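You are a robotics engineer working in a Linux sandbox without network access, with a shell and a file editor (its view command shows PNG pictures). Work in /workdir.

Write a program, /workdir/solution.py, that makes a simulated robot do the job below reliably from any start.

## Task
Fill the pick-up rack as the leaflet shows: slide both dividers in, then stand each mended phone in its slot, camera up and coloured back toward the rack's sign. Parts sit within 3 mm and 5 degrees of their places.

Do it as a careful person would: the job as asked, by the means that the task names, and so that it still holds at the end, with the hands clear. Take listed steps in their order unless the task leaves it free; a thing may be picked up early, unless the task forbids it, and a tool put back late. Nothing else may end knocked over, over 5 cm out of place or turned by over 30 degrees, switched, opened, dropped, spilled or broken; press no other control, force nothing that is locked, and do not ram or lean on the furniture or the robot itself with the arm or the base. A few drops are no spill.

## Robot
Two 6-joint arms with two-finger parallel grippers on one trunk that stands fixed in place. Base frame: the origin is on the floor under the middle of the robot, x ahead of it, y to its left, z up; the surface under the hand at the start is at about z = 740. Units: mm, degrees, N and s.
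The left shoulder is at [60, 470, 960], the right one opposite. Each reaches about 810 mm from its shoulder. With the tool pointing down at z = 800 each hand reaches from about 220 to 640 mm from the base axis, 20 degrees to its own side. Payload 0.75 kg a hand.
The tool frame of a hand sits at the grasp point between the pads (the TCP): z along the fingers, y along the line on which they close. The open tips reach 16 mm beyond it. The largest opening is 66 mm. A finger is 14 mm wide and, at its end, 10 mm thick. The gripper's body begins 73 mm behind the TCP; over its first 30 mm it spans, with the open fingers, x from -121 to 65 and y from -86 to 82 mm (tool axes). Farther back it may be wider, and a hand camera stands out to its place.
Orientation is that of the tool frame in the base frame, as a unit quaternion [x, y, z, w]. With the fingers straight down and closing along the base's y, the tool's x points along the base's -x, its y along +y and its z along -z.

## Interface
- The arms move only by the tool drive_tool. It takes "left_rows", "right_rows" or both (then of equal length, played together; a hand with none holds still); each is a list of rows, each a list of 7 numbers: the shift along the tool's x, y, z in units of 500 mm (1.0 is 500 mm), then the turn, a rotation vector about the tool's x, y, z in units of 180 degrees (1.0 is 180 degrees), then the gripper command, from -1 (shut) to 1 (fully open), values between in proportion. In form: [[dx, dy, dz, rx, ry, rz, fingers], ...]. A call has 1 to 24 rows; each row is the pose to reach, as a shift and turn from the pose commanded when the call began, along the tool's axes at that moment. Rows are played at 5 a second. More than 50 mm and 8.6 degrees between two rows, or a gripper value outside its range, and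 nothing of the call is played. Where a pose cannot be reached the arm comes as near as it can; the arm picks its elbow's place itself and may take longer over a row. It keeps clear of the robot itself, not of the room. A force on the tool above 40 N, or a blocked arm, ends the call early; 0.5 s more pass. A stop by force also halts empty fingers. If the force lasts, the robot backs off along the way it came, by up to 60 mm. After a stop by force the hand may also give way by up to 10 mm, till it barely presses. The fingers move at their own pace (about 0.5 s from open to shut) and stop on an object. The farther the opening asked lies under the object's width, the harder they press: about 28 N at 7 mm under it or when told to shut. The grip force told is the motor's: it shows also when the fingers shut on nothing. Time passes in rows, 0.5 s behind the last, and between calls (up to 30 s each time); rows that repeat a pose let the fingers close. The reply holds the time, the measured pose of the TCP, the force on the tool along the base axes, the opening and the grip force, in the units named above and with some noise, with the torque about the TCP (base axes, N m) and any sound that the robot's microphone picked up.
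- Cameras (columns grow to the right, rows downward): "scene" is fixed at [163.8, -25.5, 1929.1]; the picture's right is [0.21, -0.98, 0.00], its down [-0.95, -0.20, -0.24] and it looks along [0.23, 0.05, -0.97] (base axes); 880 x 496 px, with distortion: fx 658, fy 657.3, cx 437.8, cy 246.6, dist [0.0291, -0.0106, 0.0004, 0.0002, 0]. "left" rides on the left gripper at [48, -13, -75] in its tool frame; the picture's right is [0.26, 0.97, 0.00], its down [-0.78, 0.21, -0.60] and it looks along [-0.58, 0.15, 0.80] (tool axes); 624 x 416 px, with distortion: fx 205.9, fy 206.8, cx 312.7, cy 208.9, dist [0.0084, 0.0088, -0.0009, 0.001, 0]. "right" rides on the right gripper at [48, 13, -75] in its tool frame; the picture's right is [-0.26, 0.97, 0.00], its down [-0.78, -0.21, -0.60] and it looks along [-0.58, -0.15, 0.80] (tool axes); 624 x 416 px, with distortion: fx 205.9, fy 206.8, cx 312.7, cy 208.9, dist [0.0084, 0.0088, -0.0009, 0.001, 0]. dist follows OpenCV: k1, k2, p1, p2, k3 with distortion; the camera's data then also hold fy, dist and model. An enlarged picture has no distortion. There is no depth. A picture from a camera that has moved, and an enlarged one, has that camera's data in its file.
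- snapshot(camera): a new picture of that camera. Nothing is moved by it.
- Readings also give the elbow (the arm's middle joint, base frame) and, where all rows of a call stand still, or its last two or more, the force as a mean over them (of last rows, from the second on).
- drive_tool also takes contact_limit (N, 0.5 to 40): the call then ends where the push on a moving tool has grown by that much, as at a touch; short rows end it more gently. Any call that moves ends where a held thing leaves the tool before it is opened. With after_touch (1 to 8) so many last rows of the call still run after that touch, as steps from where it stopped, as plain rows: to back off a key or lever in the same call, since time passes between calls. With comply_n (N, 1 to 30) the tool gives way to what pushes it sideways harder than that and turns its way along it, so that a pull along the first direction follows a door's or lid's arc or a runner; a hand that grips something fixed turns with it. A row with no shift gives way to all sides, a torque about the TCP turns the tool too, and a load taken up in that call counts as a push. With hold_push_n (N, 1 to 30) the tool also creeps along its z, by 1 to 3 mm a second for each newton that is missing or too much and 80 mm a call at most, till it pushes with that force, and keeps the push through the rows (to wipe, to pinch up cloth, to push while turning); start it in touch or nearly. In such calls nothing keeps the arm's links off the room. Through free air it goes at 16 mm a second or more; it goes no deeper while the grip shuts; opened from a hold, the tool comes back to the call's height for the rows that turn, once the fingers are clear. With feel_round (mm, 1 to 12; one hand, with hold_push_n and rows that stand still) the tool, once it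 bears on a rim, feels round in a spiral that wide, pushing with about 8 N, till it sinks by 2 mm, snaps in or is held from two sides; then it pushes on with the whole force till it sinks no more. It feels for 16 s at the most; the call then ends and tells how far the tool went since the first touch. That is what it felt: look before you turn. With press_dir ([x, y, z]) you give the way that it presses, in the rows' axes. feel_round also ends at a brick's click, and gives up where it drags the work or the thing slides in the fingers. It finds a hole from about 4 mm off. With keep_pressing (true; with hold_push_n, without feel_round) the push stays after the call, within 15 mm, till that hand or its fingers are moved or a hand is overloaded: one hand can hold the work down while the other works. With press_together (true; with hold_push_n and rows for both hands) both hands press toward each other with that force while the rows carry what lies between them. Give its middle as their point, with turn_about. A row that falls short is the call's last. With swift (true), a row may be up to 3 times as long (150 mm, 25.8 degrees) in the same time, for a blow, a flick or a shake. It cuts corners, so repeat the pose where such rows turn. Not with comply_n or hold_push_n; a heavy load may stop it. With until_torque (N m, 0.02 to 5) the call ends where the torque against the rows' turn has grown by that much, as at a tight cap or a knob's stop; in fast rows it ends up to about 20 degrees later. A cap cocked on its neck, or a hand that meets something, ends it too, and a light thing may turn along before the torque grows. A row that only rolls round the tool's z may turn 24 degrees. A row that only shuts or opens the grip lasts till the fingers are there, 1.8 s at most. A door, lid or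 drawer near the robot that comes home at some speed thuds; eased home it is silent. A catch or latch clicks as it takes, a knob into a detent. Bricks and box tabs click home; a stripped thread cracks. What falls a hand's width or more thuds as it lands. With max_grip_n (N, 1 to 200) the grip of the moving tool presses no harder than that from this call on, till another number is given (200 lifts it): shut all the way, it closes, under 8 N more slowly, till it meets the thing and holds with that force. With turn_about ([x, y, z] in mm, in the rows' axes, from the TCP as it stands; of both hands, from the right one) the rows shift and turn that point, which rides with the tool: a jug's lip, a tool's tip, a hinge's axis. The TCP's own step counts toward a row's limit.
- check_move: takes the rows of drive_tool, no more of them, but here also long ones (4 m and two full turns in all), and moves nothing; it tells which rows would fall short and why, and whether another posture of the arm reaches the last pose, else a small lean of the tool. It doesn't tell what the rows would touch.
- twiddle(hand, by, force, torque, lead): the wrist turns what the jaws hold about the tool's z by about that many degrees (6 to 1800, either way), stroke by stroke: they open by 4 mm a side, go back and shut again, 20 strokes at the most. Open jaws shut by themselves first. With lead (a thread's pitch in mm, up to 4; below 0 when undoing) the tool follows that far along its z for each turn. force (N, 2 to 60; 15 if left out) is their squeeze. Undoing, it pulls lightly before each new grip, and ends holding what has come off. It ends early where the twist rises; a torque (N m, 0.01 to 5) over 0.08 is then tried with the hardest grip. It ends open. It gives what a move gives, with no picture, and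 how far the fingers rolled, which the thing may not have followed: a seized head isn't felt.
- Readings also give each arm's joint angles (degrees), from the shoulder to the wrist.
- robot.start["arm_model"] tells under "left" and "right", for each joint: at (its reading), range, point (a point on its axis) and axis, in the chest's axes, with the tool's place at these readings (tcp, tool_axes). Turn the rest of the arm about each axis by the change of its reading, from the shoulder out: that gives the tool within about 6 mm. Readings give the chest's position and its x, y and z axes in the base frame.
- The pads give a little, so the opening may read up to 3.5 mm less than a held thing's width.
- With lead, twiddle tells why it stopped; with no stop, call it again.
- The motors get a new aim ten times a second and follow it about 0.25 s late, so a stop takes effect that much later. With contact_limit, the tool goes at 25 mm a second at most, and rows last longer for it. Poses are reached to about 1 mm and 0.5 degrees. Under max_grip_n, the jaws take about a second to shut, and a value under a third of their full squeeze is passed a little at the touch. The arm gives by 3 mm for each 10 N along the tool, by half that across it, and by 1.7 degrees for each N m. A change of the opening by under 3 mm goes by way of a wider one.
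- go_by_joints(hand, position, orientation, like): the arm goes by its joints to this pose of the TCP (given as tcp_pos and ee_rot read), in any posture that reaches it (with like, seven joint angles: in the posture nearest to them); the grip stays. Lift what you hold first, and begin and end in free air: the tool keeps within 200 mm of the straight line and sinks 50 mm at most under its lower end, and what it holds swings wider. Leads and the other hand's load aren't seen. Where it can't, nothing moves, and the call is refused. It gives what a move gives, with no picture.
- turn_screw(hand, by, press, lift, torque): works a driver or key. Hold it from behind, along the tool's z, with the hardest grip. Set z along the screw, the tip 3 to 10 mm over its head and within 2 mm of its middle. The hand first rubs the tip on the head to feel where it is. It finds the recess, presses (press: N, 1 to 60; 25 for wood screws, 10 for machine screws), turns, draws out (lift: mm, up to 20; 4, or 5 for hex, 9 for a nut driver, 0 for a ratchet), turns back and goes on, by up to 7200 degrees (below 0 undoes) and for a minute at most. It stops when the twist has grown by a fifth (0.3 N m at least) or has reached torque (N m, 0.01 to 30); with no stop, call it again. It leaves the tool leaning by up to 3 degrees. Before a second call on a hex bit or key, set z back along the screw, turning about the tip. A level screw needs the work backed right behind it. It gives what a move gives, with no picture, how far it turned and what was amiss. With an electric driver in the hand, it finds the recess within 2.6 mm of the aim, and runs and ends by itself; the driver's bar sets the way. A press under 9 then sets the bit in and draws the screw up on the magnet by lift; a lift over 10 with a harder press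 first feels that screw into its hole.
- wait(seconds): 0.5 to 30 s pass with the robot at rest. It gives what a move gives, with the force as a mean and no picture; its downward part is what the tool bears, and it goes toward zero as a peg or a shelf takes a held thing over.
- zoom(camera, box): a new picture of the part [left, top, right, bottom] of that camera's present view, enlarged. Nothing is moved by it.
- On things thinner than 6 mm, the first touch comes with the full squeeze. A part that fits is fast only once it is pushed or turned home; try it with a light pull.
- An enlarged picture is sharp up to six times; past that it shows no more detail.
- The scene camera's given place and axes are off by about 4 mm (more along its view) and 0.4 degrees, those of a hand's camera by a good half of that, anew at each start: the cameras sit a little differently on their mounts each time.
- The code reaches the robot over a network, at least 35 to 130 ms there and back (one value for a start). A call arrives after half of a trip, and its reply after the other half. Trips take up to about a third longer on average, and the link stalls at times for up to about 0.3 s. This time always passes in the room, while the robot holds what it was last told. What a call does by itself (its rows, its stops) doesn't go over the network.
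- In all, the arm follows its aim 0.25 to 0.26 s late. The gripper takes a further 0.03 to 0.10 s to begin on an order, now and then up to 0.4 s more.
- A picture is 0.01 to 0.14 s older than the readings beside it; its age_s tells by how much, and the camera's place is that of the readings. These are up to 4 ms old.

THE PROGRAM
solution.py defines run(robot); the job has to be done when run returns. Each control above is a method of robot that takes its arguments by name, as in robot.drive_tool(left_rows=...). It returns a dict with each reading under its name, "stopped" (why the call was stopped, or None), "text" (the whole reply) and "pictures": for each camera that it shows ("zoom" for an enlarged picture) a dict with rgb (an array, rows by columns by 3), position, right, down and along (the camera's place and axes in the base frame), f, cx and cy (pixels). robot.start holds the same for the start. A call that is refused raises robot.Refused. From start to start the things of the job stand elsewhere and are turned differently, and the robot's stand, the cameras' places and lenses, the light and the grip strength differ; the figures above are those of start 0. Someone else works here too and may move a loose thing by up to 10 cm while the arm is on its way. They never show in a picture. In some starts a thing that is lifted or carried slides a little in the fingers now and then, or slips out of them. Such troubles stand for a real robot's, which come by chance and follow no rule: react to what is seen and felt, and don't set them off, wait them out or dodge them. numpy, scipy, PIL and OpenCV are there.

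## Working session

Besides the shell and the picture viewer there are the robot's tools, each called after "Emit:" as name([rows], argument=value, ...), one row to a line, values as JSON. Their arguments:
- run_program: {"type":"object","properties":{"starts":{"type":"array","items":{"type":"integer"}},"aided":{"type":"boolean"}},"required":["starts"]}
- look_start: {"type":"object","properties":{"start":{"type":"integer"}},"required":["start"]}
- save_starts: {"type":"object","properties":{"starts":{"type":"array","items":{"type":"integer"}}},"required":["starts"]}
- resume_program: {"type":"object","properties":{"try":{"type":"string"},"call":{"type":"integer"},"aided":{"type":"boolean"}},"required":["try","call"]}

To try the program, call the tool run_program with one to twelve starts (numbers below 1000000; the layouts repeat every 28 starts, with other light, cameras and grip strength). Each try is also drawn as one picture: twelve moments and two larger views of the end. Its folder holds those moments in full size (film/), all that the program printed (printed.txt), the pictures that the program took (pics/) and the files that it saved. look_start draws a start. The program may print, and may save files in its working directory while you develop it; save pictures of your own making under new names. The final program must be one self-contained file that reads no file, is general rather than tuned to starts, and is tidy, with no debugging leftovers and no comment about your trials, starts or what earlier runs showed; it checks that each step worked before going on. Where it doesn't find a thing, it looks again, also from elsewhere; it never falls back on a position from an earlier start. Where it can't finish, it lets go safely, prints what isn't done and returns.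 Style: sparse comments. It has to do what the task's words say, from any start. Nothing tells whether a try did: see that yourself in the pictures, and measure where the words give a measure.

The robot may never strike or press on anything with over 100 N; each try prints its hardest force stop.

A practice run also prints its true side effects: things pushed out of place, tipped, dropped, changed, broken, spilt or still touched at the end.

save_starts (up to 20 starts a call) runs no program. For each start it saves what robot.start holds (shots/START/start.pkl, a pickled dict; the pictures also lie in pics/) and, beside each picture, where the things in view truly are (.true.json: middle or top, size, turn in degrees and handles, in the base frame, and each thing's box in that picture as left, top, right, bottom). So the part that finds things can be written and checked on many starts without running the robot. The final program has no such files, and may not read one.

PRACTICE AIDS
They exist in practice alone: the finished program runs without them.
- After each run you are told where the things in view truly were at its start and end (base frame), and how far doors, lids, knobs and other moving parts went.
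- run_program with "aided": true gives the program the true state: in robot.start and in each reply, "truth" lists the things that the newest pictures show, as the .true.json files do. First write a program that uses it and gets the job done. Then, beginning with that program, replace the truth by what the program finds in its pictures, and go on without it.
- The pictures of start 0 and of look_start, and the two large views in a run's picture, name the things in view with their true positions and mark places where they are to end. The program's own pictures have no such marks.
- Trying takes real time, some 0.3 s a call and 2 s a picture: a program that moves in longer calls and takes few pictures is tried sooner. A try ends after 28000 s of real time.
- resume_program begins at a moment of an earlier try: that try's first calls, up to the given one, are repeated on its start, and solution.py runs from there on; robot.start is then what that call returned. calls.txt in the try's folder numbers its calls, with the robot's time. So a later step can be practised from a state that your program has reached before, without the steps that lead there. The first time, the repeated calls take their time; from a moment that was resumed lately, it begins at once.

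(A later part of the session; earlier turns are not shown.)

Emit:
run_program(starts=[2822,2823,2824,2825,2826,2827,2828,2829,2830,2837,2844,2848])

```text
start 2822: the program ran to its end; ended at 1009 s after 696 calls; force stops 0; side effects: none; picture: runs/036_start2822/film.png
truly, at the start (base frame, mm): pick-up rack middle [385.0, -226.0, 788.0], turned 102.0 degrees; rack divider middle [319.0, 7.0, 796.0], turned -94.0 degrees; rack divider middle [316.0, -33.0, 796.0], turned -94.0 degrees; white mended phone middle [370.0, 265.0, 755.0], turned -88.0 degrees; blue mended phone middle [575.0, 258.0, 755.0], turned 76.0 degrees; orange mended phone middle [374.0, 71.0, 755.0], turned -88.0 degrees; green mended phone middle [556.0, -247.0, 744.0], turned -172.0 degrees; pink mended phone middle [339.0, 385.0, 753.0], turned 42.0 degrees; black mended phone middle [592.0, 346.0, 755.0], turned 76.0 degrees; red mended phone middle [370.0, 175.0, 755.0], turned 91.0 degrees; yellow mended phone middle [577.0, 127.0, 755.0], turned -82.0 degrees; purple mended phone middle [523.0, -7.0, 755.0], turned -99.0 degrees; divider stand middle [317.0, -15.0, 752.0], turned -94.0 degrees; short phone mat middle [370.0, 220.0, 745.0], turned -90.0 degrees; long phone mat middle [558.0, 170.0, 745.0], turned -101.0 degrees; charger middle [328.0, 484.0, 750.0], turned -94.0 degrees
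truly, at the end (base frame, mm): pick-up rack middle [384.0, -226.0, 788.0], turned 101.0 degrees; rack divider middle [393.0, -267.0, 800.0], turned 101.0 degrees; rack divider middle [376.0, -185.0, 800.0], turned 101.0 degrees; white mended phone middle [363.0, -316.0, 846.0], turned 101.0 degrees; blue mended phone middle [345.0, -235.0, 846.0], turned 101.0 degrees; orange mended phone middle [329.0, -152.0, 846.0], turned 101.0 degrees; green mended phone middle [400.0, -309.0, 828.0], turned 102.0 degrees; pink mended phone middle [385.0, -227.0, 828.0], turned 101.0 degrees; black mended phone middle [367.0, -144.0, 828.0], turned 101.0 degrees; red mended phone middle [439.0, -301.0, 810.0], turned 101.0 degrees; yellow mended phone middle [425.0, -217.0, 810.0], turned 101.0 degrees; purple mended phone middle [408.0, -137.0, 810.0], turned 101.0 degrees; mailer right wall top middle [405.0, 708.0, 741.0], turned to 0.0 degrees (shut 90.0, open 0.0); mailer right inner wall middle [405.0, 673.0, 741.0], turned to 0.0 degrees (shut 90.0, open 0.0); mailer right outer wall middle [405.0, 744.0, 741.0], turned to -0.0 degrees (shut 90.0, open 0.0); wrapped phone middle [370.0, 575.0, 748.0], turned -88.0 degrees
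truly, parts that move: mailer right wall top turns from 90 (shut) to 0 (open) degrees: 0 at the start, 0 to 0 on the way, 0 at the end; mailer right inner wall turns from 90 (shut) to 0 (open) degrees: 0 at the start, 0 to 0 on the way, 0 at the end; mailer right outer wall turns from 90 (shut) to 0 (open) degrees: -0 at the start, -0 to -0 on the way, -0 at the end; mailer right front ear turns from 90 (shut) to 0 (open) degrees: -0 at the start, -0 to -0 on the way, -0 at the end
Trying again: the fingers do not get round the purple phone.
Trying again: the fingers do not get round the purple phone.
Trying again: the fingers do not get round the purple phone.
The rack is filled.
calls 696 real 1446 sim 1009.2

start 2823: the program ran to its end; ended at 1022 s after 777 calls; force stops 1, the hardest at 40 N; side effects: none; picture: runs/036_start2823/film.png
truly, at the start (base frame, mm): pick-up rack middle [632.0, -257.0, 788.0], turned 108.0 degrees; rack divider middle [381.0, -20.0, 796.0], turned -86.0 degrees; rack divider middle [384.0, -60.0, 796.0], turned -86.0 degrees; white mended phone middle [363.0, 224.0, 755.0], turned -87.0 degrees; blue mended phone middle [604.0, 230.0, 755.0], turned 80.0 degrees; orange mended phone middle [410.0, -185.0, 744.0], turned -157.0 degrees; green mended phone middle [582.0, 52.0, 755.0], turned -99.0 degrees; pink mended phone middle [365.0, 349.0, 752.0], turned -78.0 degrees; black mended phone middle [616.0, 320.0, 755.0], turned 80.0 degrees; red mended phone middle [406.0, 137.0, 755.0], turned 89.0 degrees; yellow mended phone middle [593.0, 141.0, 755.0], turned -99.0 degrees; purple mended phone middle [571.0, -37.0, 755.0], turned -95.0 degrees; short phone mat middle [408.0, 182.0, 745.0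], turned -92.0 degrees; divider stand middle [383.0, -41.0, 752.0], turned -86.0 degrees; long phone mat middle [593.0, 141.0, 745.0], turned -97.0 degrees; charger middle [378.0, 434.0, 750.0], turned -94.0 degrees
truly, at the end (base frame, mm): pick-up rack middle [593.0, -271.0, 788.0], turned 84.0 degrees; rack divider middle [588.0, -312.0, 800.0], turned 84.0 degrees; rack divider middle [597.0, -228.0, 800.0], turned 84.0 degrees; white mended phone middle [545.0, -348.0, 846.0], turned 84.0 degrees; blue mended phone middle [555.0, -265.0, 846.0], turned 84.0 degrees; orange mended phone middle [561.0, -183.0, 846.0], turned 84.0 degrees; green mended phone middle [586.0, -353.0, 828.0], turned 84.0 degrees; pink mended phone middle [594.0, -271.0, 828.0], turned 84.0 degrees; black mended phone middle [601.0, -189.0, 828.0], turned 83.0 degrees; red mended phone middle [624.0, -357.0, 810.0], turned 84.0 degrees; yellow mended phone middle [634.0, -274.0, 810.0], turned 84.0 degrees; purple mended phone middle [571.0, -37.0, 755.0], turned -95.0 degrees; mailer right front ear middle [367.0, 705.0, 741.0], turned to -0.0 degrees (shut 90.0, open 0.0); mailer front wall middle [366.0, 825.0, 741.0], turned to 0.0 degrees (shut 90.0, open 0.0); mailer right outer wall middle [455.0, 694.0, 741.0], turned to -0.0 degrees (shut 90.0, open 0.0); mailer right wall top middle [455.0, 658.0, 741.0], turned to 0.0 degrees (shut 90.0, open 0.0)
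truly, parts that move: mailer right front ear turns from 90 (shut) to 0 (open) degrees: -0 at the start, -0 to -0 on the way, -0 at the end; mailer front wall turns from 90 (shut) to 0 (open) degrees: 0 at the start, 0 to 0 on the way, 0 at the end; mailer right outer wall turns from 90 (shut) to 0 (open) degrees: -0 at the start, -0 to -0 on the way, -0 at the end; mailer right wall top turns from 90 (shut) to 0 (open) degrees: 0 at the start, 0 to 0 on the way, 0 at the end
Leaving it for now: no way to take the purple phone to its place.
Trying again: no way to take the purple phone to its place.
Trying again: no way to take the purple phone to its place.
Trying again: no way to take the purple phone to its place.
Trying again: no way to take the purple phone to its place.
Trying again: no way to take the purple phone to its place.
Leaving it for now: no way to take the purple phone to its place.
Trying again: no way to take the purple phone to its place.
Trying again: no way to take the purple phone to its place.
Trying again: no way to take the purple phone to its place.
Trying again: no way to take the purple phone to its place.
Trying again: no way to take the purple phone to its place.
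Giving up: no way to take the purple phone to its place.
Not in place: purple phone.
calls 777 real 1695 sim 978.6

start 2824: the program ran to its end; ended at 1391 s after 848 calls; force stops 0; side effects: none; picture: runs/036_start2824/film.png
truly, at the start (base frame, mm): pick-up rack middle [480.0, -302.0, 788.0], turned -92.0 degrees; rack divider middle [324.0, -91.0, 796.0], turned -101.0 degrees; rack divider middle [316.0, -130.0, 796.0], turned -101.0 degrees; white mended phone middle [341.0, 165.0, 755.0], turned -90.0 degrees; blue mended phone middle [540.0, 165.0, 755.0], turned 86.0 degrees; orange mended phone middle [336.0, -15.0, 755.0], turned -91.0 degrees; green mended phone middle [627.0, -126.0, 750.0], turned 25.0 degrees; pink mended phone middle [343.0, 255.0, 755.0], turned -90.0 degrees; black mended phone middle [542.0, 255.0, 755.0], turned 86.0 degrees; red mended phone middle [339.0, 75.0, 755.0], turned 89.0 degrees; yellow mended phone middle [594.0, 86.0, 754.0], turned 92.0 degrees; purple mended phone middle [351.0, -311.0, 744.0], turned 165.0 degrees; short phone mat middle [340.0, 120.0, 745.0], turned -92.0 degrees; divider stand middle [320.0, -112.0, 752.0], turned -101.0 degrees; long phone mat middle [539.0, 75.0, 745.0], turned -91.0 degrees; charger middle [328.0, 384.0, 750.0], turned -94.0 degrees
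truly, at the end (base frame, mm): pick-up rack middle [483.0, -288.0, 788.0], turned -69.0 degrees; rack divider middle [468.0, -249.0, 800.0], turned -69.0 degrees; rack divider middle [498.0, -327.0, 800.0], turned -69.0 degrees; white mended phone middle [491.0, -196.0, 846.0], turned -69.0 degrees; blue mended phone middle [521.0, -274.0, 846.0], turned -70.0 degrees; orange mended phone middle [551.0, -353.0, 846.0], turned -69.0 degrees; green mended phone middle [453.0, -211.0, 828.0], turned -69.0 degrees; pink mended phone middle [483.0, -288.0, 828.0], turned -69.0 degrees; black mended phone middle [513.0, -366.0, 828.0], turned -69.0 degrees; red mended phone middle [417.0, -225.0, 810.0], turned -69.0 degrees; yellow mended phone middle [447.0, -301.0, 810.0], turned -69.0 degrees; purple mended phone middle [476.0, -379.0, 810.0], turned -69.0 degrees; mailer right front ear middle [317.0, 655.0, 741.0], turned to -0.0 degrees (shut 90.0, open 0.0); mailer front wall middle [316.0, 775.0, 741.0], turned to 0.0 degrees (shut 90.0, open 0.0); mailer right outer wall middle [405.0, 644.0, 741.0], turned to -0.0 degrees (shut 90.0, open 0.0); mailer middle [405.0, 775.0, 741.0], turned -90.0 degrees
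truly, parts that move: mailer right front ear turns from 90 (shut) to 0 (open) degrees: -0 at the start, -0 to -0 on the way, -0 at the end; mailer front wall turns from 90 (shut) to 0 (open) degrees: 0 at the start, 0 to 0 on the way, 0 at the end; mailer right outer wall turns from 90 (shut) to 0 (open) degrees: -0 at the start, -0 to -0 on the way, -0 at the end; mailer right inner wall turns from 90 (shut) to 0 (open) degrees: 0 at the start, 0 to 0 on the way, 0 at the end
The rack is filled.
calls 848 real 1897 sim 1390.8

start 2825: the program ran to its end; ended at 869 s after 587 calls; force stops 0; side effects: none; picture: runs/036_start2825/film.png
truly, at the start (base frame, mm): pick-up rack middle [550.0, -342.0, 788.0], turned -45.0 degrees; rack divider middle [357.0, -134.0, 796.0], turned -92.0 degrees; rack divider middle [356.0, -174.0, 796.0], turned -92.0 degrees; white mended phone middle [378.0, 118.0, 755.0], turned -93.0 degrees; blue mended phone middle [542.0, 116.0, 755.0], turned 90.0 degrees; orange mended phone middle [362.0, -61.0, 755.0], turned -94.0 degrees; green mended phone middle [550.0, -64.0, 755.0], turned -89.0 degrees; pink mended phone middle [344.0, 246.0, 751.0], turned -82.0 degrees; black mended phone middle [554.0, 229.0, 754.0], turned -41.0 degrees; red mended phone middle [370.0, 28.0, 755.0], turned 86.0 degrees; yellow mended phone middle [546.0, 26.0, 755.0], turned -89.0 degrees; purple mended phone middle [322.0, -353.0, 744.0], turned -17.0 degrees; short phone mat middle [374.0, 73.0, 745.0], turned -95.0 degrees; divider stand middle [357.0, -155.0, 752.0], turned -92.0 degrees; long phone mat middle [546.0, 26.0, 745.0], turned -87.0 degrees; charger middle [328.0, 334.0, 750.0], turned -94.0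 degrees
truly, at the end (base frame, mm): pick-up rack middle [550.0, -342.0, 788.0], turned -45.0 degrees; rack divider middle [580.0, -371.0, 800.0], turned -45.0 degrees; rack divider middle [521.0, -312.0, 800.0], turned -45.0 degrees; white mended phone middle [520.0, -254.0, 846.0], turned -45.0 degrees; blue mended phone middle [578.0, -315.0, 846.0], turned -45.0 degrees; orange mended phone middle [638.0, -372.0, 846.0], turned -45.0 degrees; green mended phone middle [491.0, -282.0, 828.0], turned -45.0 degrees; pink mended phone middle [548.0, -342.0, 828.0], turned -45.0 degrees; black mended phone middle [609.0, -401.0, 828.0], turned -45.0 degrees; red mended phone middle [463.0, -311.0, 810.0], turned -46.0 degrees; yellow mended phone middle [522.0, -370.0, 810.0], turned -46.0 degrees; purple mended phone middle [582.0, -430.0, 810.0], turned -45.0 degrees; mailer front wall middle [316.0, 725.0, 741.0], turned to 0.0 degrees (shut 90.0, open 0.0); mailer right front ear middle [317.0, 605.0, 741.0], turned to -0.0 degrees (shut 90.0, open 0.0); mailer middle [405.0, 725.0, 741.0], turned -90.0 degrees; mailer right outer wall middle [405.0, 594.0, 741.0], turned to -0.0 degrees (shut 90.0, open 0.0)
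truly, parts that move: mailer front wall turns from 90 (shut) to 0 (open) degrees: 0 at the start, 0 to 0 on the way, 0 at the end; mailer right front ear turns from 90 (shut) to 0 (open) degrees: -0 at the start, -0 to -0 on the way, -0 at the end; mailer right outer wall turns from 90 (shut) to 0 (open) degrees: -0 at the start, -0 to -0 on the way, -0 at the end; mailer left front ear turns from 90 (shut) to 0 (open) degrees: -0 at the start, -0 to -0 on the way, -0 at the end; mailer right inner wall turns from 90 (shut) to 0 (open) degrees: 0 at the start, 0 to 0 on the way, 0 at the end; mailer right back ear turns from 90 (shut) to 0 (open) degrees: 0 at the start, 0 to 0 on the way, 0 at the end; mailer right wall top turns from 90 (shut) to 0 (open) degrees: 0 at the start, 0 to 0 on the way, 0 at the end
The rack is filled.
calls 587 real 1299 sim 869.0

start 2826: the program ran to its end; ended at 909 s after 639 calls; force stops 0; side effects: none; picture: runs/036_start2826/film.png
truly, at the start (base frame, mm): pick-up rack middle [573.0, -308.0, 788.0], turned -104.0 degrees; rack divider middle [362.0, -96.0, 796.0], turned -98.0 degrees; rack divider middle [356.0, -136.0, 796.0], turned -98.0 degrees; white mended phone middle [360.0, 160.0, 755.0], turned -89.0 degrees; blue mended phone middle [579.0, 156.0, 755.0], turned 85.0 degrees; orange mended phone middle [394.0, -334.0, 744.0], turned -162.0 degrees; green mended phone middle [573.0, -24.0, 755.0], turned -94.0 degrees; pink mended phone middle [394.0, 275.0, 754.0], turned 5.0 degrees; black mended phone middle [659.0, 291.0, 747.0], turned 81.0 degrees; red mended phone middle [358.0, 70.0, 755.0], turned 90.0 degrees; yellow mended phone middle [576.0, 66.0, 755.0], turned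 -94.0 degrees; purple mended phone middle [570.0, -114.0, 755.0], turned -90.0 degrees; short phone mat middle [359.0, 115.0, 745.0], turned -91.0 degrees; divider stand middle [359.0, -118.0, 752.0], turned -98.0 degrees; long phone mat middle [576.0, 66.0, 745.0], turned -92.0 degrees; charger middle [328.0, 385.0, 750.0], turned -94.0 degrees
truly, at the end (base frame, mm): pick-up rack middle [575.0, -308.0, 788.0], turned -103.0 degrees; rack divider middle [584.0, -268.0, 800.0], turned -103.0 degrees; rack divider middle [565.0, -349.0, 800.0], turned -103.0 degrees; white mended phone middle [634.0, -238.0, 846.0], turned -103.0 degrees; blue mended phone middle [614.0, -319.0, 846.0], turned -103.0 degrees; orange mended phone middle [595.0, -400.0, 846.0], turned -103.0 degrees; green mended phone middle [593.0, -227.0, 828.0], turned -103.0 degrees; pink mended phone middle [576.0, -310.0, 828.0], turned -103.0 degrees; black mended phone middle [557.0, -389.0, 828.0], turned -103.0 degrees; red mended phone middle [555.0, -219.0, 810.0], turned -103.0 degrees; yellow mended phone middle [535.0, -299.0, 810.0], turned -103.0 degrees; purple mended phone middle [516.0, -379.0, 810.0], turned -103.0 degrees; mailer right front ear middle [317.0, 655.0, 741.0], turned to -0.0 degrees (shut 90.0, open 0.0); mailer front wall middle [316.0, 775.0, 741.0], turned to 0.0 degrees (shut 90.0, open 0.0); mailer right outer wall middle [405.0, 644.0, 741.0], turned to -0.0 degrees (shut 90.0, open 0.0); mailer middle [405.0, 775.0, 741.0], turned -90.0 degrees
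truly, parts that move: mailer right front ear turns from 90 (shut) to 0 (open) degrees: -0 at the start, -0 to -0 on the way, -0 at the end; mailer front wall turns from 90 (shut) to 0 (open) degrees: 0 at the start, 0 to 0 on the way, 0 at the end; mailer right outer wall turns from 90 (shut) to 0 (open) degrees: -0 at the start, -0 to -0 on the way, -0 at the end; mailer right inner wall turns from 90 (shut) to 0 (open) degrees: 0 at the start, 0 to 0 on the way, 0 at the end
The rack is filled.
calls 639 real 1379 sim 909.4

start 2827: the program ran to its end; ended at 999 s after 730 calls; force stops 0; side effects: none; picture: runs/036_start2827/film.png
truly, at the start (base frame, mm): pick-up rack middle [565.0, -411.0, 788.0], turned -160.0 degrees; rack divider middle [341.0, -305.0, 796.0], turned -95.0 degrees; rack divider middle [338.0, -345.0, 796.0], turned -95.0 degrees; white mended phone middle [336.0, 113.0, 755.0], turned 74.0 degrees; blue mended phone middle [542.0, 63.0, 755.0], turned 85.0 degrees; orange mended phone middle [339.0, -121.0, 755.0], turned -93.0 degrees; green mended phone middle [535.0, -117.0, 755.0], turned -94.0 degrees; pink mended phone middle [330.0, 212.0, 746.0], turned -97.0 degrees; black mended phone middle [582.0, 153.0, 755.0], turned 86.0 degrees; red mended phone middle [344.0, -31.0, 755.0], turned 87.0 degrees; yellow mended phone middle [538.0, -27.0, 755.0], turned -94.0 degrees; purple mended phone middle [529.0, -238.0, 753.0], turned 111.0 degrees; short phone mat middle [347.0, 14.0, 745.0], turned -94.0 degrees; long phone mat middle [538.0, -27.0, 745.0], turned -92.0 degrees; charger middle [328.0, 284.0, 750.0], turned -94.0 degrees; boxed cable middle [425.0, 285.0, 748.0], turned -87.0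 degrees
truly, at the end (base frame, mm): pick-up rack middle [566.0, -411.0, 788.0], turned -160.0 degrees; rack divider middle [527.0, -425.0, 800.0], turned -160.0 degrees; rack divider middle [606.0, -398.0, 800.0], turned -160.0 degrees; white mended phone middle [658.0, -422.0, 846.0], turned -160.0 degrees; blue mended phone middle [578.0, -449.0, 846.0], turned -161.0 degrees; orange mended phone middle [500.0, -477.0, 846.0], turned -161.0 degrees; green mended phone middle [644.0, -384.0, 828.0], turned -160.0 degrees; pink mended phone middle [565.0, -413.0, 828.0], turned -161.0 degrees; black mended phone middle [486.0, -439.0, 828.0], turned -160.0 degrees; red mended phone middle [631.0, -346.0, 810.0], turned -161.0 degrees; yellow mended phone middle [551.0, -373.0, 810.0], turned -161.0 degrees; purple mended phone middle [473.0, -402.0, 810.0], turned -160.0 degrees; mailer front wall middle [316.0, 675.0, 741.0], turned to 0.0 degrees (shut 90.0, open 0.0); mailer left front ear middle [317.0, 795.0, 741.0], turned to -0.0 degrees (shut 90.0, open 0.0); mailer middle [405.0, 675.0, 741.0], turned -90.0 degrees; mailer right front ear middle [317.0, 555.0, 741.0], turned to -0.0 degrees (shut 90.0, open 0.0)
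truly, parts that move: mailer front wall turns from 90 (shut) to 0 (open) degrees: 0 at the start, 0 to 0 on the way, 0 at the end; mailer left front ear turns from 90 (shut) to 0 (open) degrees: -0 at the start, -0 to -0 on the way, -0 at the end; mailer right front ear turns from 90 (shut) to 0 (open) degrees: -0 at the start, -0 to -0 on the way, -0 at the end; mailer right inner wall turns from 90 (shut) to 0 (open) degrees: 0 at the start, 0 to 0 on the way, 0 at the end; mailer right wall top turns from 90 (shut) to 0 (open) degrees: 0 at the start, 0 to 0 on the way, 0 at the end; mailer right outer wall turns from 90 (shut) to 0 (open) degrees: -0 at the start, -0 to -0 on the way, -0 at the end; mailer right lid wing turns from 90 (shut) to 0 (open) degrees: 0 at the start, 0 to 0 on the way, 0 at the end; mailer right back ear turns from 90 (shut) to 0 (open) degrees: 0 at the start, 0 to 0 on the way, 0 at the end
The rack is filled.
calls 730 real 1492 sim 999.2

start 2828: the program ran to its end; ended at 1176 s after 807 calls; force stops 0; side effects: none; picture: runs/036_start2828/film.png
truly, at the start (base frame, mm): pick-up rack middle [576.0, -218.0, 788.0], turned 83.0 degrees; rack divider middle [350.0, -47.0, 796.0], turned -76.0 degrees; rack divider middle [360.0, -85.0, 796.0], turned -76.0 degrees; white mended phone middle [343.0, 251.0, 755.0], turned -89.0 degrees; blue mended phone middle [592.0, 277.0, 755.0], turned 87.0 degrees; orange mended phone middle [341.0, 71.0, 755.0], turned -90.0 degrees; green mended phone middle [591.0, 97.0, 755.0], turned -92.0 degrees; pink mended phone middle [295.0, 369.0, 754.0], turned 180.0 degrees; black mended phone middle [679.0, 368.0, 751.0], turned -83.0 degrees; red mended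 phone middle [342.0, 161.0, 755.0], turned 90.0 degrees; yellow mended phone middle [592.0, 187.0, 755.0], turned -92.0 degrees; purple mended phone middle [591.0, 7.0, 755.0], turned -88.0 degrees; divider stand middle [355.0, -68.0, 752.0], turned -76.0 degrees; short phone mat middle [343.0, 206.0, 745.0], turned -91.0 degrees; long phone mat middle [592.0, 187.0, 745.0], turned -90.0 degrees
truly, at the end (base frame, mm): pick-up rack middle [538.0, -237.0, 788.0], turned 83.0 degrees; rack divider middle [544.0, -195.0, 800.0], turned 83.0 degrees; rack divider middle [532.0, -279.0, 800.0], turned 83.0 degrees; white mended phone middle [490.0, -316.0, 846.0], turned 83.0 degrees; blue mended phone middle [499.0, -233.0, 846.0], turned 82.0 degrees; orange mended phone middle [509.0, -148.0, 846.0], turned 82.0 degrees; green mended phone middle [529.0, -320.0, 828.0], turned 83.0 degrees; pink mended phone middle [538.0, -237.0, 828.0], turned 83.0 degrees; black mended phone middle [551.0, -154.0, 828.0], turned 83.0 degrees; red mended phone middle [569.0, -326.0, 810.0], turned 83.0 degrees; yellow mended phone middle [579.0, -243.0, 810.0], turned 83.0 degrees; purple mended phone middle [588.0, -159.0, 810.0], turned 82.0 degrees; mailer right front ear middle [317.0, 755.0, 741.0], turned to -0.0 degrees (shut 90.0, open 0.0); mailer right wall top middle [405.0, 708.0, 741.0], turned to 0.0 degrees (shut 90.0, open 0.0); mailer right inner wall middle [405.0, 673.0, 741.0], turned to 0.0 degrees (shut 90.0, open 0.0); mailer right outer wall middle [405.0, 744.0, 741.0], turned to -0.0 degrees (shut 90.0, open 0.0)
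truly, parts that move: mailer right front ear turns from 90 (shut) to 0 (open) degrees: -0 at the start, -0 to -0 on the way, -0 at the end; mailer right wall top turns from 90 (shut) to 0 (open) degrees: 0 at the start, 0 to 0 on the way, 0 at the end; mailer right inner wall turns from 90 (shut) to 0 (open) degrees: 0 at the start, 0 to 0 on the way, 0 at the end; mailer right outer wall turns from 90 (shut) to 0 (open) degrees: -0 at the start, -0 to -0 on the way, -0 at the end
Trying again: the fingers do not get round the pink phone.
The rack is filled.
calls 807 real 1728 sim 1175.4

start 2829: the program ran to its end; ended at 877 s after 625 calls; force stops 0; side effects: none; picture: runs/036_start2829/film.png
truly, at the start (base frame, mm): pick-up rack middle [518.0, -257.0, 788.0], turned -64.0 degrees; rack divider middle [318.0, -81.0, 796.0], turned -59.0 degrees; rack divider middle [338.0, -115.0, 796.0], turned -59.0 degrees; white mended phone middle [362.0, 214.0, 755.0], turned -89.0 degrees; blue mended phone middle [608.0, 239.0, 755.0], turned 82.0 degrees; orange mended phone middle [359.0, 34.0, 755.0], turned -90.0 degrees; green mended phone middle [594.0, 60.0, 755.0], turned -97.0 degrees; pink mended phone middle [364.0, 304.0, 755.0], turned -89.0 degrees; black mended phone middle [615.0, 329.0, 755.0], turned 82.0 degrees; red mended phone middle [360.0, 124.0, 755.0], turned 90.0 degrees; yellow mended phone middle [601.0, 150.0, 755.0], turned -97.0 degrees; purple mended phone middle [586.0, -30.0, 755.0], turned -93.0 degrees; short phone mat middle [361.0, 169.0, 745.0], turned -91.0 degrees; divider stand middle [329.0, -99.0, 752.0], turned -59.0 degrees; long phone mat middle [601.0, 150.0, 745.0], turned -95.0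 degrees; charger middle [328.0, 434.0, 750.0], turned -94.0 degrees
truly, at the end (base frame, mm): pick-up rack middle [521.0, -255.0, 788.0], turned -64.0 degrees; rack divider middle [540.0, -293.0, 800.0], turned -64.0 degrees; rack divider middle [502.0, -218.0, 800.0], turned -63.0 degrees; white mended phone middle [521.0, -162.0, 846.0], turned -64.0 degrees; blue mended phone middle [558.0, -238.0, 846.0], turned -64.0 degrees; orange mended phone middle [595.0, -313.0, 846.0], turned -64.0 degrees; green mended phone middle [484.0, -179.0, 828.0], turned -64.0 degrees; pink mended phone middle [523.0, -255.0, 828.0], turned -64.0 degrees; black mended phone middle [558.0, -331.0, 828.0], turned -64.0 degrees; red mended phone middle [449.0, -198.0, 810.0], turned -64.0 degrees; yellow mended phone middle [485.0, -273.0, 810.0], turned -64.0 degrees; purple mended phone middle [524.0, -348.0, 810.0], turned -64.0 degrees; mailer right front ear middle [317.0, 705.0, 741.0], turned to -0.0 degrees (shut 90.0, open 0.0); mailer right outer wall middle [405.0, 694.0, 741.0], turned to -0.0 degrees (shut 90.0, open 0.0); mailer right wall top middle [405.0, 658.0, 741.0], turned to 0.0 degrees (shut 90.0, open 0.0); mailer front wall middle [316.0, 825.0, 741.0], turned to 0.0 degrees (shut 90.0, open 0.0)
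truly, parts that move: mailer right front ear turns from 90 (shut) to 0 (open) degrees: -0 at the start, -0 to -0 on the way, -0 at the end; mailer right outer wall turns from 90 (shut) to 0 (open) degrees: -0 at the start, -0 to -0 on the way, -0 at the end; mailer right wall top turns from 90 (shut) to 0 (open) degrees: 0 at the start, 0 to 0 on the way, 0 at the end; mailer right inner wall turns from 90 (shut) to 0 (open) degrees: 0 at the start, 0 to 0 on the way, 0 at the end; mailer front wall turns from 90 (shut) to 0 (open) degrees: 0 at the start, 0 to 0 on the way, 0 at the end
The rack is filled.
calls 625 real 1359 sim 876.6

start 2830: the program ran to its end; ended at 1030 s after 672 calls; force stops 0; side effects: none; picture: runs/036_start2830/film.png
truly, at the start (base frame, mm): pick-up rack middle [407.0, -388.0, 788.0], turned -33.0 degrees; rack divider middle [338.0, -192.0, 796.0], turned -93.0 degrees; rack divider middle [336.0, -232.0, 796.0], turned -93.0 degrees; white mended phone middle [370.0, 115.0, 755.0], turned -88.0 degrees; blue mended phone middle [576.0, 93.0, 755.0], turned 78.0 degrees; orange mended phone middle [370.0, -65.0, 755.0], turned -89.0 degrees; green mended phone middle [597.0, -68.0, 755.0], turned 53.0 degrees; pink mended phone middle [348.0, 227.0, 755.0], turned -170.0 degrees; black mended phone middle [682.0, 216.0, 750.0], turned -88.0 degrees; red mended phone middle [332.0, 21.0, 755.0], turned -86.0 degrees; yellow mended phone middle [517.0, -173.0, 755.0], turned -110.0 degrees; purple mended phone middle [631.0, -375.0, 744.0], turned 14.0 degrees; short phone mat middle [370.0, 70.0, 745.0], turned -90.0 degrees; long phone mat middle [561.0, 4.0, 745.0], turned -99.0 degrees; divider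 stand middle [337.0, -214.0, 752.0], turned -93.0 degrees; charger middle [328.0, 334.0, 750.0], turned -94.0 degrees
truly, at the end (base frame, mm): pick-up rack middle [407.0, -388.0, 788.0], turned -33.0 degrees; rack divider middle [372.0, -365.0, 800.0], turned -33.0 degrees; rack divider middle [442.0, -410.0, 800.0], turned -33.0 degrees; white mended phone middle [357.0, -311.0, 846.0], turned -33.0 degrees; blue mended phone middle [427.0, -356.0, 846.0], turned -33.0 degrees; orange mended phone middle [498.0, -401.0, 846.0], turned -32.0 degrees; green mended phone middle [335.0, -344.0, 828.0], turned -33.0 degrees; pink mended phone middle [405.0, -389.0, 828.0], turned -33.0 degrees; black mended phone middle [476.0, -434.0, 828.0], turned -33.0 degrees; red mended phone middle [314.0, -378.0, 810.0], turned -33.0 degrees; yellow mended phone middle [384.0, -423.0, 810.0], turned -32.0 degrees; purple mended phone middle [454.0, -468.0, 810.0], turned -33.0 degrees; mailer front wall middle [316.0, 725.0, 741.0], turned to 0.0 degrees (shut 90.0, open 0.0); mailer right front ear middle [317.0, 605.0, 741.0], turned to -0.0 degrees (shut 90.0, open 0.0); mailer middle [405.0, 725.0, 741.0], turned -90.0 degrees; mailer right outer wall middle [405.0, 594.0, 741.0], turned to -0.0 degrees (shut 90.0, open 0.0)
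truly, parts that move: mailer front wall turns from 90 (shut) to 0 (open) degrees: 0 at the start, 0 to 0 on the way, 0 at the end; mailer right front ear turns from 90 (shut) to 0 (open) degrees: -0 at the start, -0 to -0 on the way, -0 at the end; mailer left front ear turns from 90 (shut) to 0 (open) degrees: -0 at the start, -0 to -0 on the way, -0 at the end; mailer right outer wall turns from 90 (shut) to 0 (open) degrees: -0 at the start, -0 to -0 on the way, -0 at the end; mailer right inner wall turns from 90 (shut) to 0 (open) degrees: 0 at the start, 0 to 0 on the way, 0 at the end
The rack is filled.
calls 672 real 1543 sim 1029.8

start 2837: the program ran to its end; ended at 984 s after 663 calls; force stops 0; side effects: none; picture: runs/036_start2837/film.png
truly, at the start (base frame, mm): pick-up rack middle [391.0, -397.0, 788.0], turned -41.0 degrees; rack divider middle [352.0, -160.0, 796.0], turned -78.0 degrees; rack divider middle [361.0, -199.0, 796.0], turned -78.0 degrees; white mended phone middle [370.0, 102.0, 755.0], turned -93.0 degrees; blue mended phone middle [562.0, 56.0, 755.0], turned 91.0 degrees; orange mended phone middle [365.0, -81.0, 755.0], turned -96.0 degrees; green mended phone middle [593.0, -136.0, 753.0], turned 144.0 degrees; pink mended phone middle [378.0, 192.0, 755.0], turned -93.0 degrees; black mended phone middle [607.0, 197.0, 750.0], turned 81.0 degrees; red mended phone middle [362.0, 12.0, 755.0], turned 86.0 degrees; yellow mended phone middle [538.0, -21.0, 755.0], turned -94.0 degrees; purple mended phone middle [618.0, -423.0, 744.0], turned 171.0 degrees; short phone mat middle [366.0, 57.0, 745.0], turned -95.0 degrees; divider stand middle [357.0, -181.0, 752.0], turned -78.0 degrees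; long phone mat middle [538.0, -21.0, 745.0], turned -92.0 degrees; charger middle [328.0, 284.0, 750.0], turned -94.0 degrees
truly, at the end (base frame, mm): pick-up rack middle [392.0, -396.0, 788.0], turned -41.0 degrees; rack divider middle [361.0, -368.0, 800.0], turned -41.0 degrees; rack divider middle [423.0, -424.0, 800.0], turned -41.0 degrees; white mended phone middle [355.0, -311.0, 846.0], turned -41.0 degrees; blue mended phone middle [419.0, -366.0, 846.0], turned -42.0 degrees; orange mended phone middle [482.0, -420.0, 846.0], turned -42.0 degrees; green mended phone middle [330.0, -340.0, 828.0], turned -41.0 degrees; pink mended phone middle [392.0, -396.0, 828.0], turned -42.0 degrees; black mended phone middle [453.0, -451.0, 828.0], turned -41.0 degrees; red mended phone middle [302.0, -371.0, 810.0], turned -41.0 degrees; yellow mended phone middle [365.0, -425.0, 810.0], turned -42.0 degrees; purple mended phone middle [427.0, -482.0, 810.0], turned -41.0 degrees; mailer front wall middle [316.0, 675.0, 741.0], turned to 0.0 degrees (shut 90.0, open 0.0); mailer left front ear middle [317.0, 795.0, 741.0], turned to -0.0 degrees (shut 90.0, open 0.0); mailer middle [405.0, 675.0, 741.0], turned -90.0 degrees; mailer right front ear middle [317.0, 555.0, 741.0], turned to -0.0 degrees (shut 90.0, open 0.0)
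truly, parts that move: mailer front wall turns from 90 (shut) to 0 (open) degrees: 0 at the start, 0 to 0 on the way, 0 at the end; mailer left front ear turns from 90 (shut) to 0 (open) degrees: -0 at the start, -0 to -0 on the way, -0 at the end; mailer right front ear turns from 90 (shut) to 0 (open) degrees: -0 at the start, -0 to -0 on the way, -0 at the end; mailer right lid wing turns from 90 (shut) to 0 (open) degrees: 0 at the start, 0 to 0 on the way, 0 at the end; mailer right back ear turns from 90 (shut) to 0 (open) degrees: 0 at the start, 0 to 0 on the way, 0 at the end; mailer right outer wall turns from 90 (shut) to 0 (open) degrees: -0 at the start, -0 to -0 on the way, -0 at the end; mailer right inner wall turns from 90 (shut) to 0 (open) degrees: 0 at the start, 0 to 0 on the way, 0 at the end; mailer right wall top turns from 90 (shut) to 0 (open) degrees: 0 at the start, 0 to 0 on the way, 0 at the end
The rack is filled.
calls 663 real 1510 sim 984.1

start 2844: the program ran to its end; ended at 960 s after 654 calls; force stops 0; side effects: none; picture: runs/036_start2844/film.png
truly, at the start (base frame, mm): pick-up rack middle [398.0, -357.0, 788.0], turned -60.0 degrees; rack divider middle [336.0, -126.0, 796.0], turned -106.0 degrees; rack divider middle [326.0, -165.0, 796.0], turned -106.0 degrees; white mended phone middle [396.0, 146.0, 755.0], turned -86.0 degrees; blue mended phone middle [586.0, 122.0, 755.0], turned 85.0 degrees; orange mended phone middle [403.0, -34.0, 755.0], turned -87.0 degrees; green mended phone middle [579.0, -57.0, 755.0], turned -94.0 degrees; pink mended phone middle [392.0, 235.0, 755.0], turned -86.0 degrees; black mended phone middle [609.0, 218.0, 755.0], turned 85.0 degrees; red mended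 phone middle [399.0, 56.0, 755.0], turned 93.0 degrees; yellow mended phone middle [582.0, 32.0, 755.0], turned -94.0 degrees; purple mended phone middle [641.0, -177.0, 751.0], turned -2.0 degrees; short phone mat middle [397.0, 101.0, 745.0], turned -88.0 degrees; divider stand middle [331.0, -147.0, 752.0], turned -106.0 degrees; long phone mat middle [582.0, 32.0, 745.0], turned -92.0 degrees; charger middle [328.0, 334.0, 750.0], turned -94.0 degrees
truly, at the end (base frame, mm): pick-up rack middle [398.0, -357.0, 788.0], turned -60.0 degrees; rack divider middle [419.0, -393.0, 800.0], turned -60.0 degrees; rack divider middle [377.0, -321.0, 800.0], turned -60.0 degrees; white mended phone middle [389.0, -265.0, 846.0], turned -59.0 degrees; blue mended phone middle [431.0, -338.0, 846.0], turned -60.0 degrees; orange mended phone middle [476.0, -410.0, 846.0], turned -60.0 degrees; green mended phone middle [354.0, -285.0, 828.0], turned -60.0 degrees; pink mended phone middle [396.0, -358.0, 828.0], turned -60.0 degrees; black mended phone middle [438.0, -430.0, 828.0], turned -60.0 degrees; red mended phone middle [321.0, -305.0, 810.0], turned -60.0 degrees; yellow mended phone middle [362.0, -377.0, 810.0], turned -60.0 degrees; purple mended phone middle [403.0, -450.0, 810.0], turned -60.0 degrees; mailer right front ear middle [317.0, 605.0, 741.0], turned to -0.0 degrees (shut 90.0, open 0.0); mailer middle [405.0, 725.0, 741.0], turned -90.0 degrees; mailer right outer wall middle [405.0, 594.0, 741.0], turned to -0.0 degrees (shut 90.0, open 0.0); mailer right wall top middle [405.0, 558.0, 741.0], turned to 0.0 degrees (shut 90.0, open 0.0)
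truly, parts that move: mailer right front ear turns from 90 (shut) to 0 (open) degrees: -0 at the start, -0 to -0 on the way, -0 at the end; mailer right outer wall turns from 90 (shut) to 0 (open) degrees: -0 at the start, -0 to -0 on the way, -0 at the end; mailer right wall top turns from 90 (shut) to 0 (open) degrees: 0 at the start, 0 to 0 on the way, 0 at the end; mailer front wall turns from 90 (shut) to 0 (open) degrees: 0 at the start, 0 to 0 on the way, 0 at the end; mailer left front ear turns from 90 (shut) to 0 (open) degrees: -0 at the start, -0 to -0 on the way, -0 at the end; mailer right inner wall turns from 90 (shut) to 0 (open) degrees: 0 at the start, 0 to 0 on the way, 0 at the end
The rack is filled.
calls 654 real 1482 sim 959.6

start 2848: the program ran to its end; ended at 987 s after 693 calls; force stops 0; side effects: none; picture: runs/036_start2848/film.png
truly, at the start (base frame, mm): pick-up rack middle [450.0, -246.0, 788.0], turned -170.0 degrees; rack divider middle [372.0, -91.0, 796.0], turned -93.0 degrees; rack divider middle [370.0, -131.0, 796.0], turned -93.0 degrees; white mended phone middle [421.0, 252.0, 755.0], turned -87.0 degrees; blue mended phone middle [582.0, 265.0, 755.0], turned 87.0 degrees; orange mended phone middle [423.0, 72.0, 755.0], turned -88.0 degrees; green mended phone middle [545.0, 63.0, 755.0], turned 10.0 degrees; pink mended phone middle [365.0, 357.0, 754.0], turned -77.0 degrees; black mended phone middle [618.0, 397.0, 751.0], turned 109.0 degrees; red mended phone middle [422.0, 162.0, 755.0], turned 92.0 degrees; yellow mended phone middle [582.0, 175.0, 755.0], turned -92.0 degrees; purple mended phone middle [667.0, -161.0, 744.0], turned -135.0 degrees; divider stand middle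 [371.0, -113.0, 752.0], turned -93.0 degrees; short phone mat middle [422.0, 207.0, 745.0], turned -89.0 degrees; long phone mat middle [582.0, 175.0, 745.0], turned -90.0 degrees
truly, at the end (base frame, mm): pick-up rack middle [450.0, -246.0, 788.0], turned -170.0 degrees; rack divider middle [492.0, -239.0, 800.0], turned -170.0 degrees; rack divider middle [409.0, -253.0, 800.0], turned -170.0 degrees; white mended phone middle [539.0, -272.0, 846.0], turned -170.0 degrees; blue mended phone middle [458.0, -286.0, 846.0], turned -170.0 degrees; orange mended phone middle [374.0, -301.0, 846.0], turned -170.0 degrees; green mended phone middle [531.0, -231.0, 828.0], turned -169.0 degrees; pink mended phone middle [450.0, -245.0, 828.0], turned -170.0 degrees; black mended phone middle [366.0, -260.0, 828.0], turned -170.0 degrees; red mended phone middle [525.0, -193.0, 810.0], turned -170.0 degrees; yellow mended phone middle [443.0, -209.0, 810.0], turned -170.0 degrees; purple mended phone middle [360.0, -222.0, 810.0], turned -170.0 degrees; mailer right front ear middle [367.0, 755.0, 741.0], turned to -0.0 degrees (shut 90.0, open 0.0); mailer right inner wall middle [455.0, 673.0, 741.0], turned to 0.0 degrees (shut 90.0, open 0.0); wrapped phone middle [420.0, 575.0, 748.0], turned -88.0 degrees; mailer right outer wall middle [455.0, 744.0, 741.0], turned to -0.0 degrees (shut 90.0, open 0.0)
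truly, parts that move: mailer right front ear turns from 90 (shut) to 0 (open) degrees: -0 at the start, -0 to -0 on the way, -0 at the end; mailer right inner wall turns from 90 (shut) to 0 (open) degrees: 0 at the start, 0 to 0 on the way, 0 at the end; mailer right outer wall turns from 90 (shut) to 0 (open) degrees: -0 at the start, -0 to -0 on the way, -0 at the end; mailer right wall top turns from 90 (shut) to 0 (open) degrees: 0 at the start, 0 to 0 on the way, 0 at the end
Trying again: the green phone has left the left hand.
The rack is filled.
calls 693 real 1534 sim 987.0
```

```bash
cd /workdir/runs/036_start2823; ls | grep -v jpg; grep -n -E '^ > (fetch|drag|draw|put_back|straighten|insert)|^[A-Z]|STOPPED|HOLD right.*final' dbg.txt | cut -c1-150 | head -40; echo; grep -E '^ > (draw|insert)|MOVED.*rack|HOLD right.*final' ../032_start23/dbg.txt | cut -c1-150 | tail -12; grep 'MOVED.*pick-up' ../032_start23/dbg.txt | cut -c1-150
```

```text
calls.txt
dbg.txt
film
film.png
log.pkl
pics
printed.txt
solution.py
92: > draw_rack_near 86 t 99.9
146:  HOLD right flat final tip [-0.  18.8 79.7] dir [ 0.  -1.8 -9.8] q [  47.   52.   50.    7.   88. -139.]
150: > insert 131 t 170.1 right divider
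189:  HOLD right flat final tip [ 0.  20.6 83.6] dir [ -0.  -0. -10.] q [  51.   48.   56.    3.   75. -135.]
193: > insert 162 t 211.6 left divider
221: > draw_rack_near 182 t 239.1
300:  HOLD right flat final tip [-7.5 38.1 -0. ] dir [ 5.  -8.7  0. ] q [  34.   40.  103.  126.   73. -114.]
305: > insert 248 t 322.5 orange phone
378:  HOLD right flat final tip [-1.4 37.9  0. ] dir [ 1.8 -9.8 -0. ] q [ 60.  36.  77. -52.  36. 126.]
383: > insert 305 t 401.8 blue phone
466:  HOLD right flat final tip [ 1.6 39.  -0. ] dir [ -0. -10.   0.] q [ 32.  31.  76.  55.  56. 110.]
471: > insert 366 t 487.1 white phone
524: > draw_rack_near 395 t 534.6
552:  HOLD right flat final tip [-7.9 47.   0. ] dir [ 5.  -8.7 -0. ] q [ 63.  41.  76. -84.  39. -26.]
557: > insert 420 t 567.0 black phone
658:  HOLD right flat final tip [-6.2 47.6  0. ] dir [ 5.  -8.7 -0. ] q [ 35.  28. 106. 108.  37. 113.]
663: > insert 486 t 667.7 pink phone
744:  HOLD right flat final tip [-3.7 38.2 -0. ] dir [ 3.4 -9.4  0. ] q [ 39.  30. 104. 127.  36.  82.]
749: > insert 537 t 754.3 green phone
810: > draw_rack_near 560 t 798.2
812:Trying again: no way to take the purple phone to its place.
819:Trying again: no way to take the purple phone to its place.
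826:Trying again: no way to take the purple phone to its place.
833:Trying again: no way to take the purple phone to its place.
840:Trying again: no way to take the purple phone to its place.
847:Leaving it for now: no way to take the purple phone to its place.
873:  HOLD right flat final tip [-7.3 48.1 -0. ] dir [ 5.  -8.6  0. ] q [ 42.  35.  83.  60.  31. 147.]
878: > insert 617 t 852.2 yellow phone
884:  STOPPED 624 stopped in row 3 (right hand): the force on the tool passed its limit at 40 N (the readings are from after the stop); the commanded 
974:  HOLD right flat final tip [-11.7  38.4  -0. ] dir [ 7.6 -6.4  0. ] q [ 62.  39.  80. -73.  35. 143.]
979: > insert 670 t 932.1 red phone
1054: > draw_rack_near 693 t 978.6
1056:Trying again: no way to take the purple phone to its place.
1061:Trying again: no way to take the purple phone to its place.
1066:Trying again: no way to take the purple phone to its place.
1071:Trying again: no way to take the purple phone to its place.
1076:Trying again: no way to take the purple phone to its place.
1081:Leaving it for now: no way to take the purple phone to its place.
1082: > draw_rack_near 714 t 978.6
1084:Trying again: no way to take the purple phone to its place.

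 > draw_rack_near 681 t 942.1
  HOLD right wide final tip [-0.  37.4  4.2] dir [ 0.  -9.4  3.4] q [43. 33. 78. 40. 36. 16.]
 > insert 743 t 1037.7 purple phone
  HOLD right wide final tip [-0.  38.2  3. ] dir [ 0.  -9.4  3.4] q [  42.   48.   72.  104.   44. -122.]
 > insert 795 t 1116.0 purple phone
  HOLD right wide final tip [-0.  34.5  0.7] dir [ 0.  -9.4  3.3] q [  57.   36.   91. -139.   30. -106.]
 > insert 865 t 1216.6 yellow phone
  HOLD right wide final tip [-0.  37.7  1.2] dir [ 0.  -9.8  1.7] q [ 38.  39.  74.  64.  41. -80.]
 > insert 926 t 1313.0 red phone
 > draw_rack_near 972 t 1374.9
  HOLD right flat final tip [-9.  45.7  0. ] dir [ 5.  -8.7 -0. ] q [ 17.  51.  46.  31.  79. -82.]
  HOLD right flat final tip [-8.6 49.4  0. ] dir [ 5.  -8.7 -0. ] q [  9.  41.  65.  32.  70. -96.]
  MOVED c75 pick-up rack [632.0, -257.0, 788.0] 108.0 -> [613.0, -263.0, 788.0] 97.0 tilt 0
  MOVED c76 pick-up rack [613.0, -263.0, 788.0] 97.0 -> [592.0, -269.0, 788.0] 84.0 tilt 0
  MOVED c221 pick-up rack [592.0, -269.0, 788.0] 84.0 -> [596.0, -274.0, 789.0] 104.0 tilt 0
  MOVED c222 pick-up rack [596.0, -274.0, 789.0] 104.0 -> [592.0, -276.0, 789.0] 125.0 tilt 0
  MOVED c281 pick-up rack [592.0, -276.0, 789.0] 125.0 -> [596.0, -270.0, 788.0] 110.0 tilt 0
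  MOVED c282 pick-up rack [596.0, -270.0, 788.0] 110.0 -> [594.0, -266.0, 788.0] 93.0 tilt 0
```

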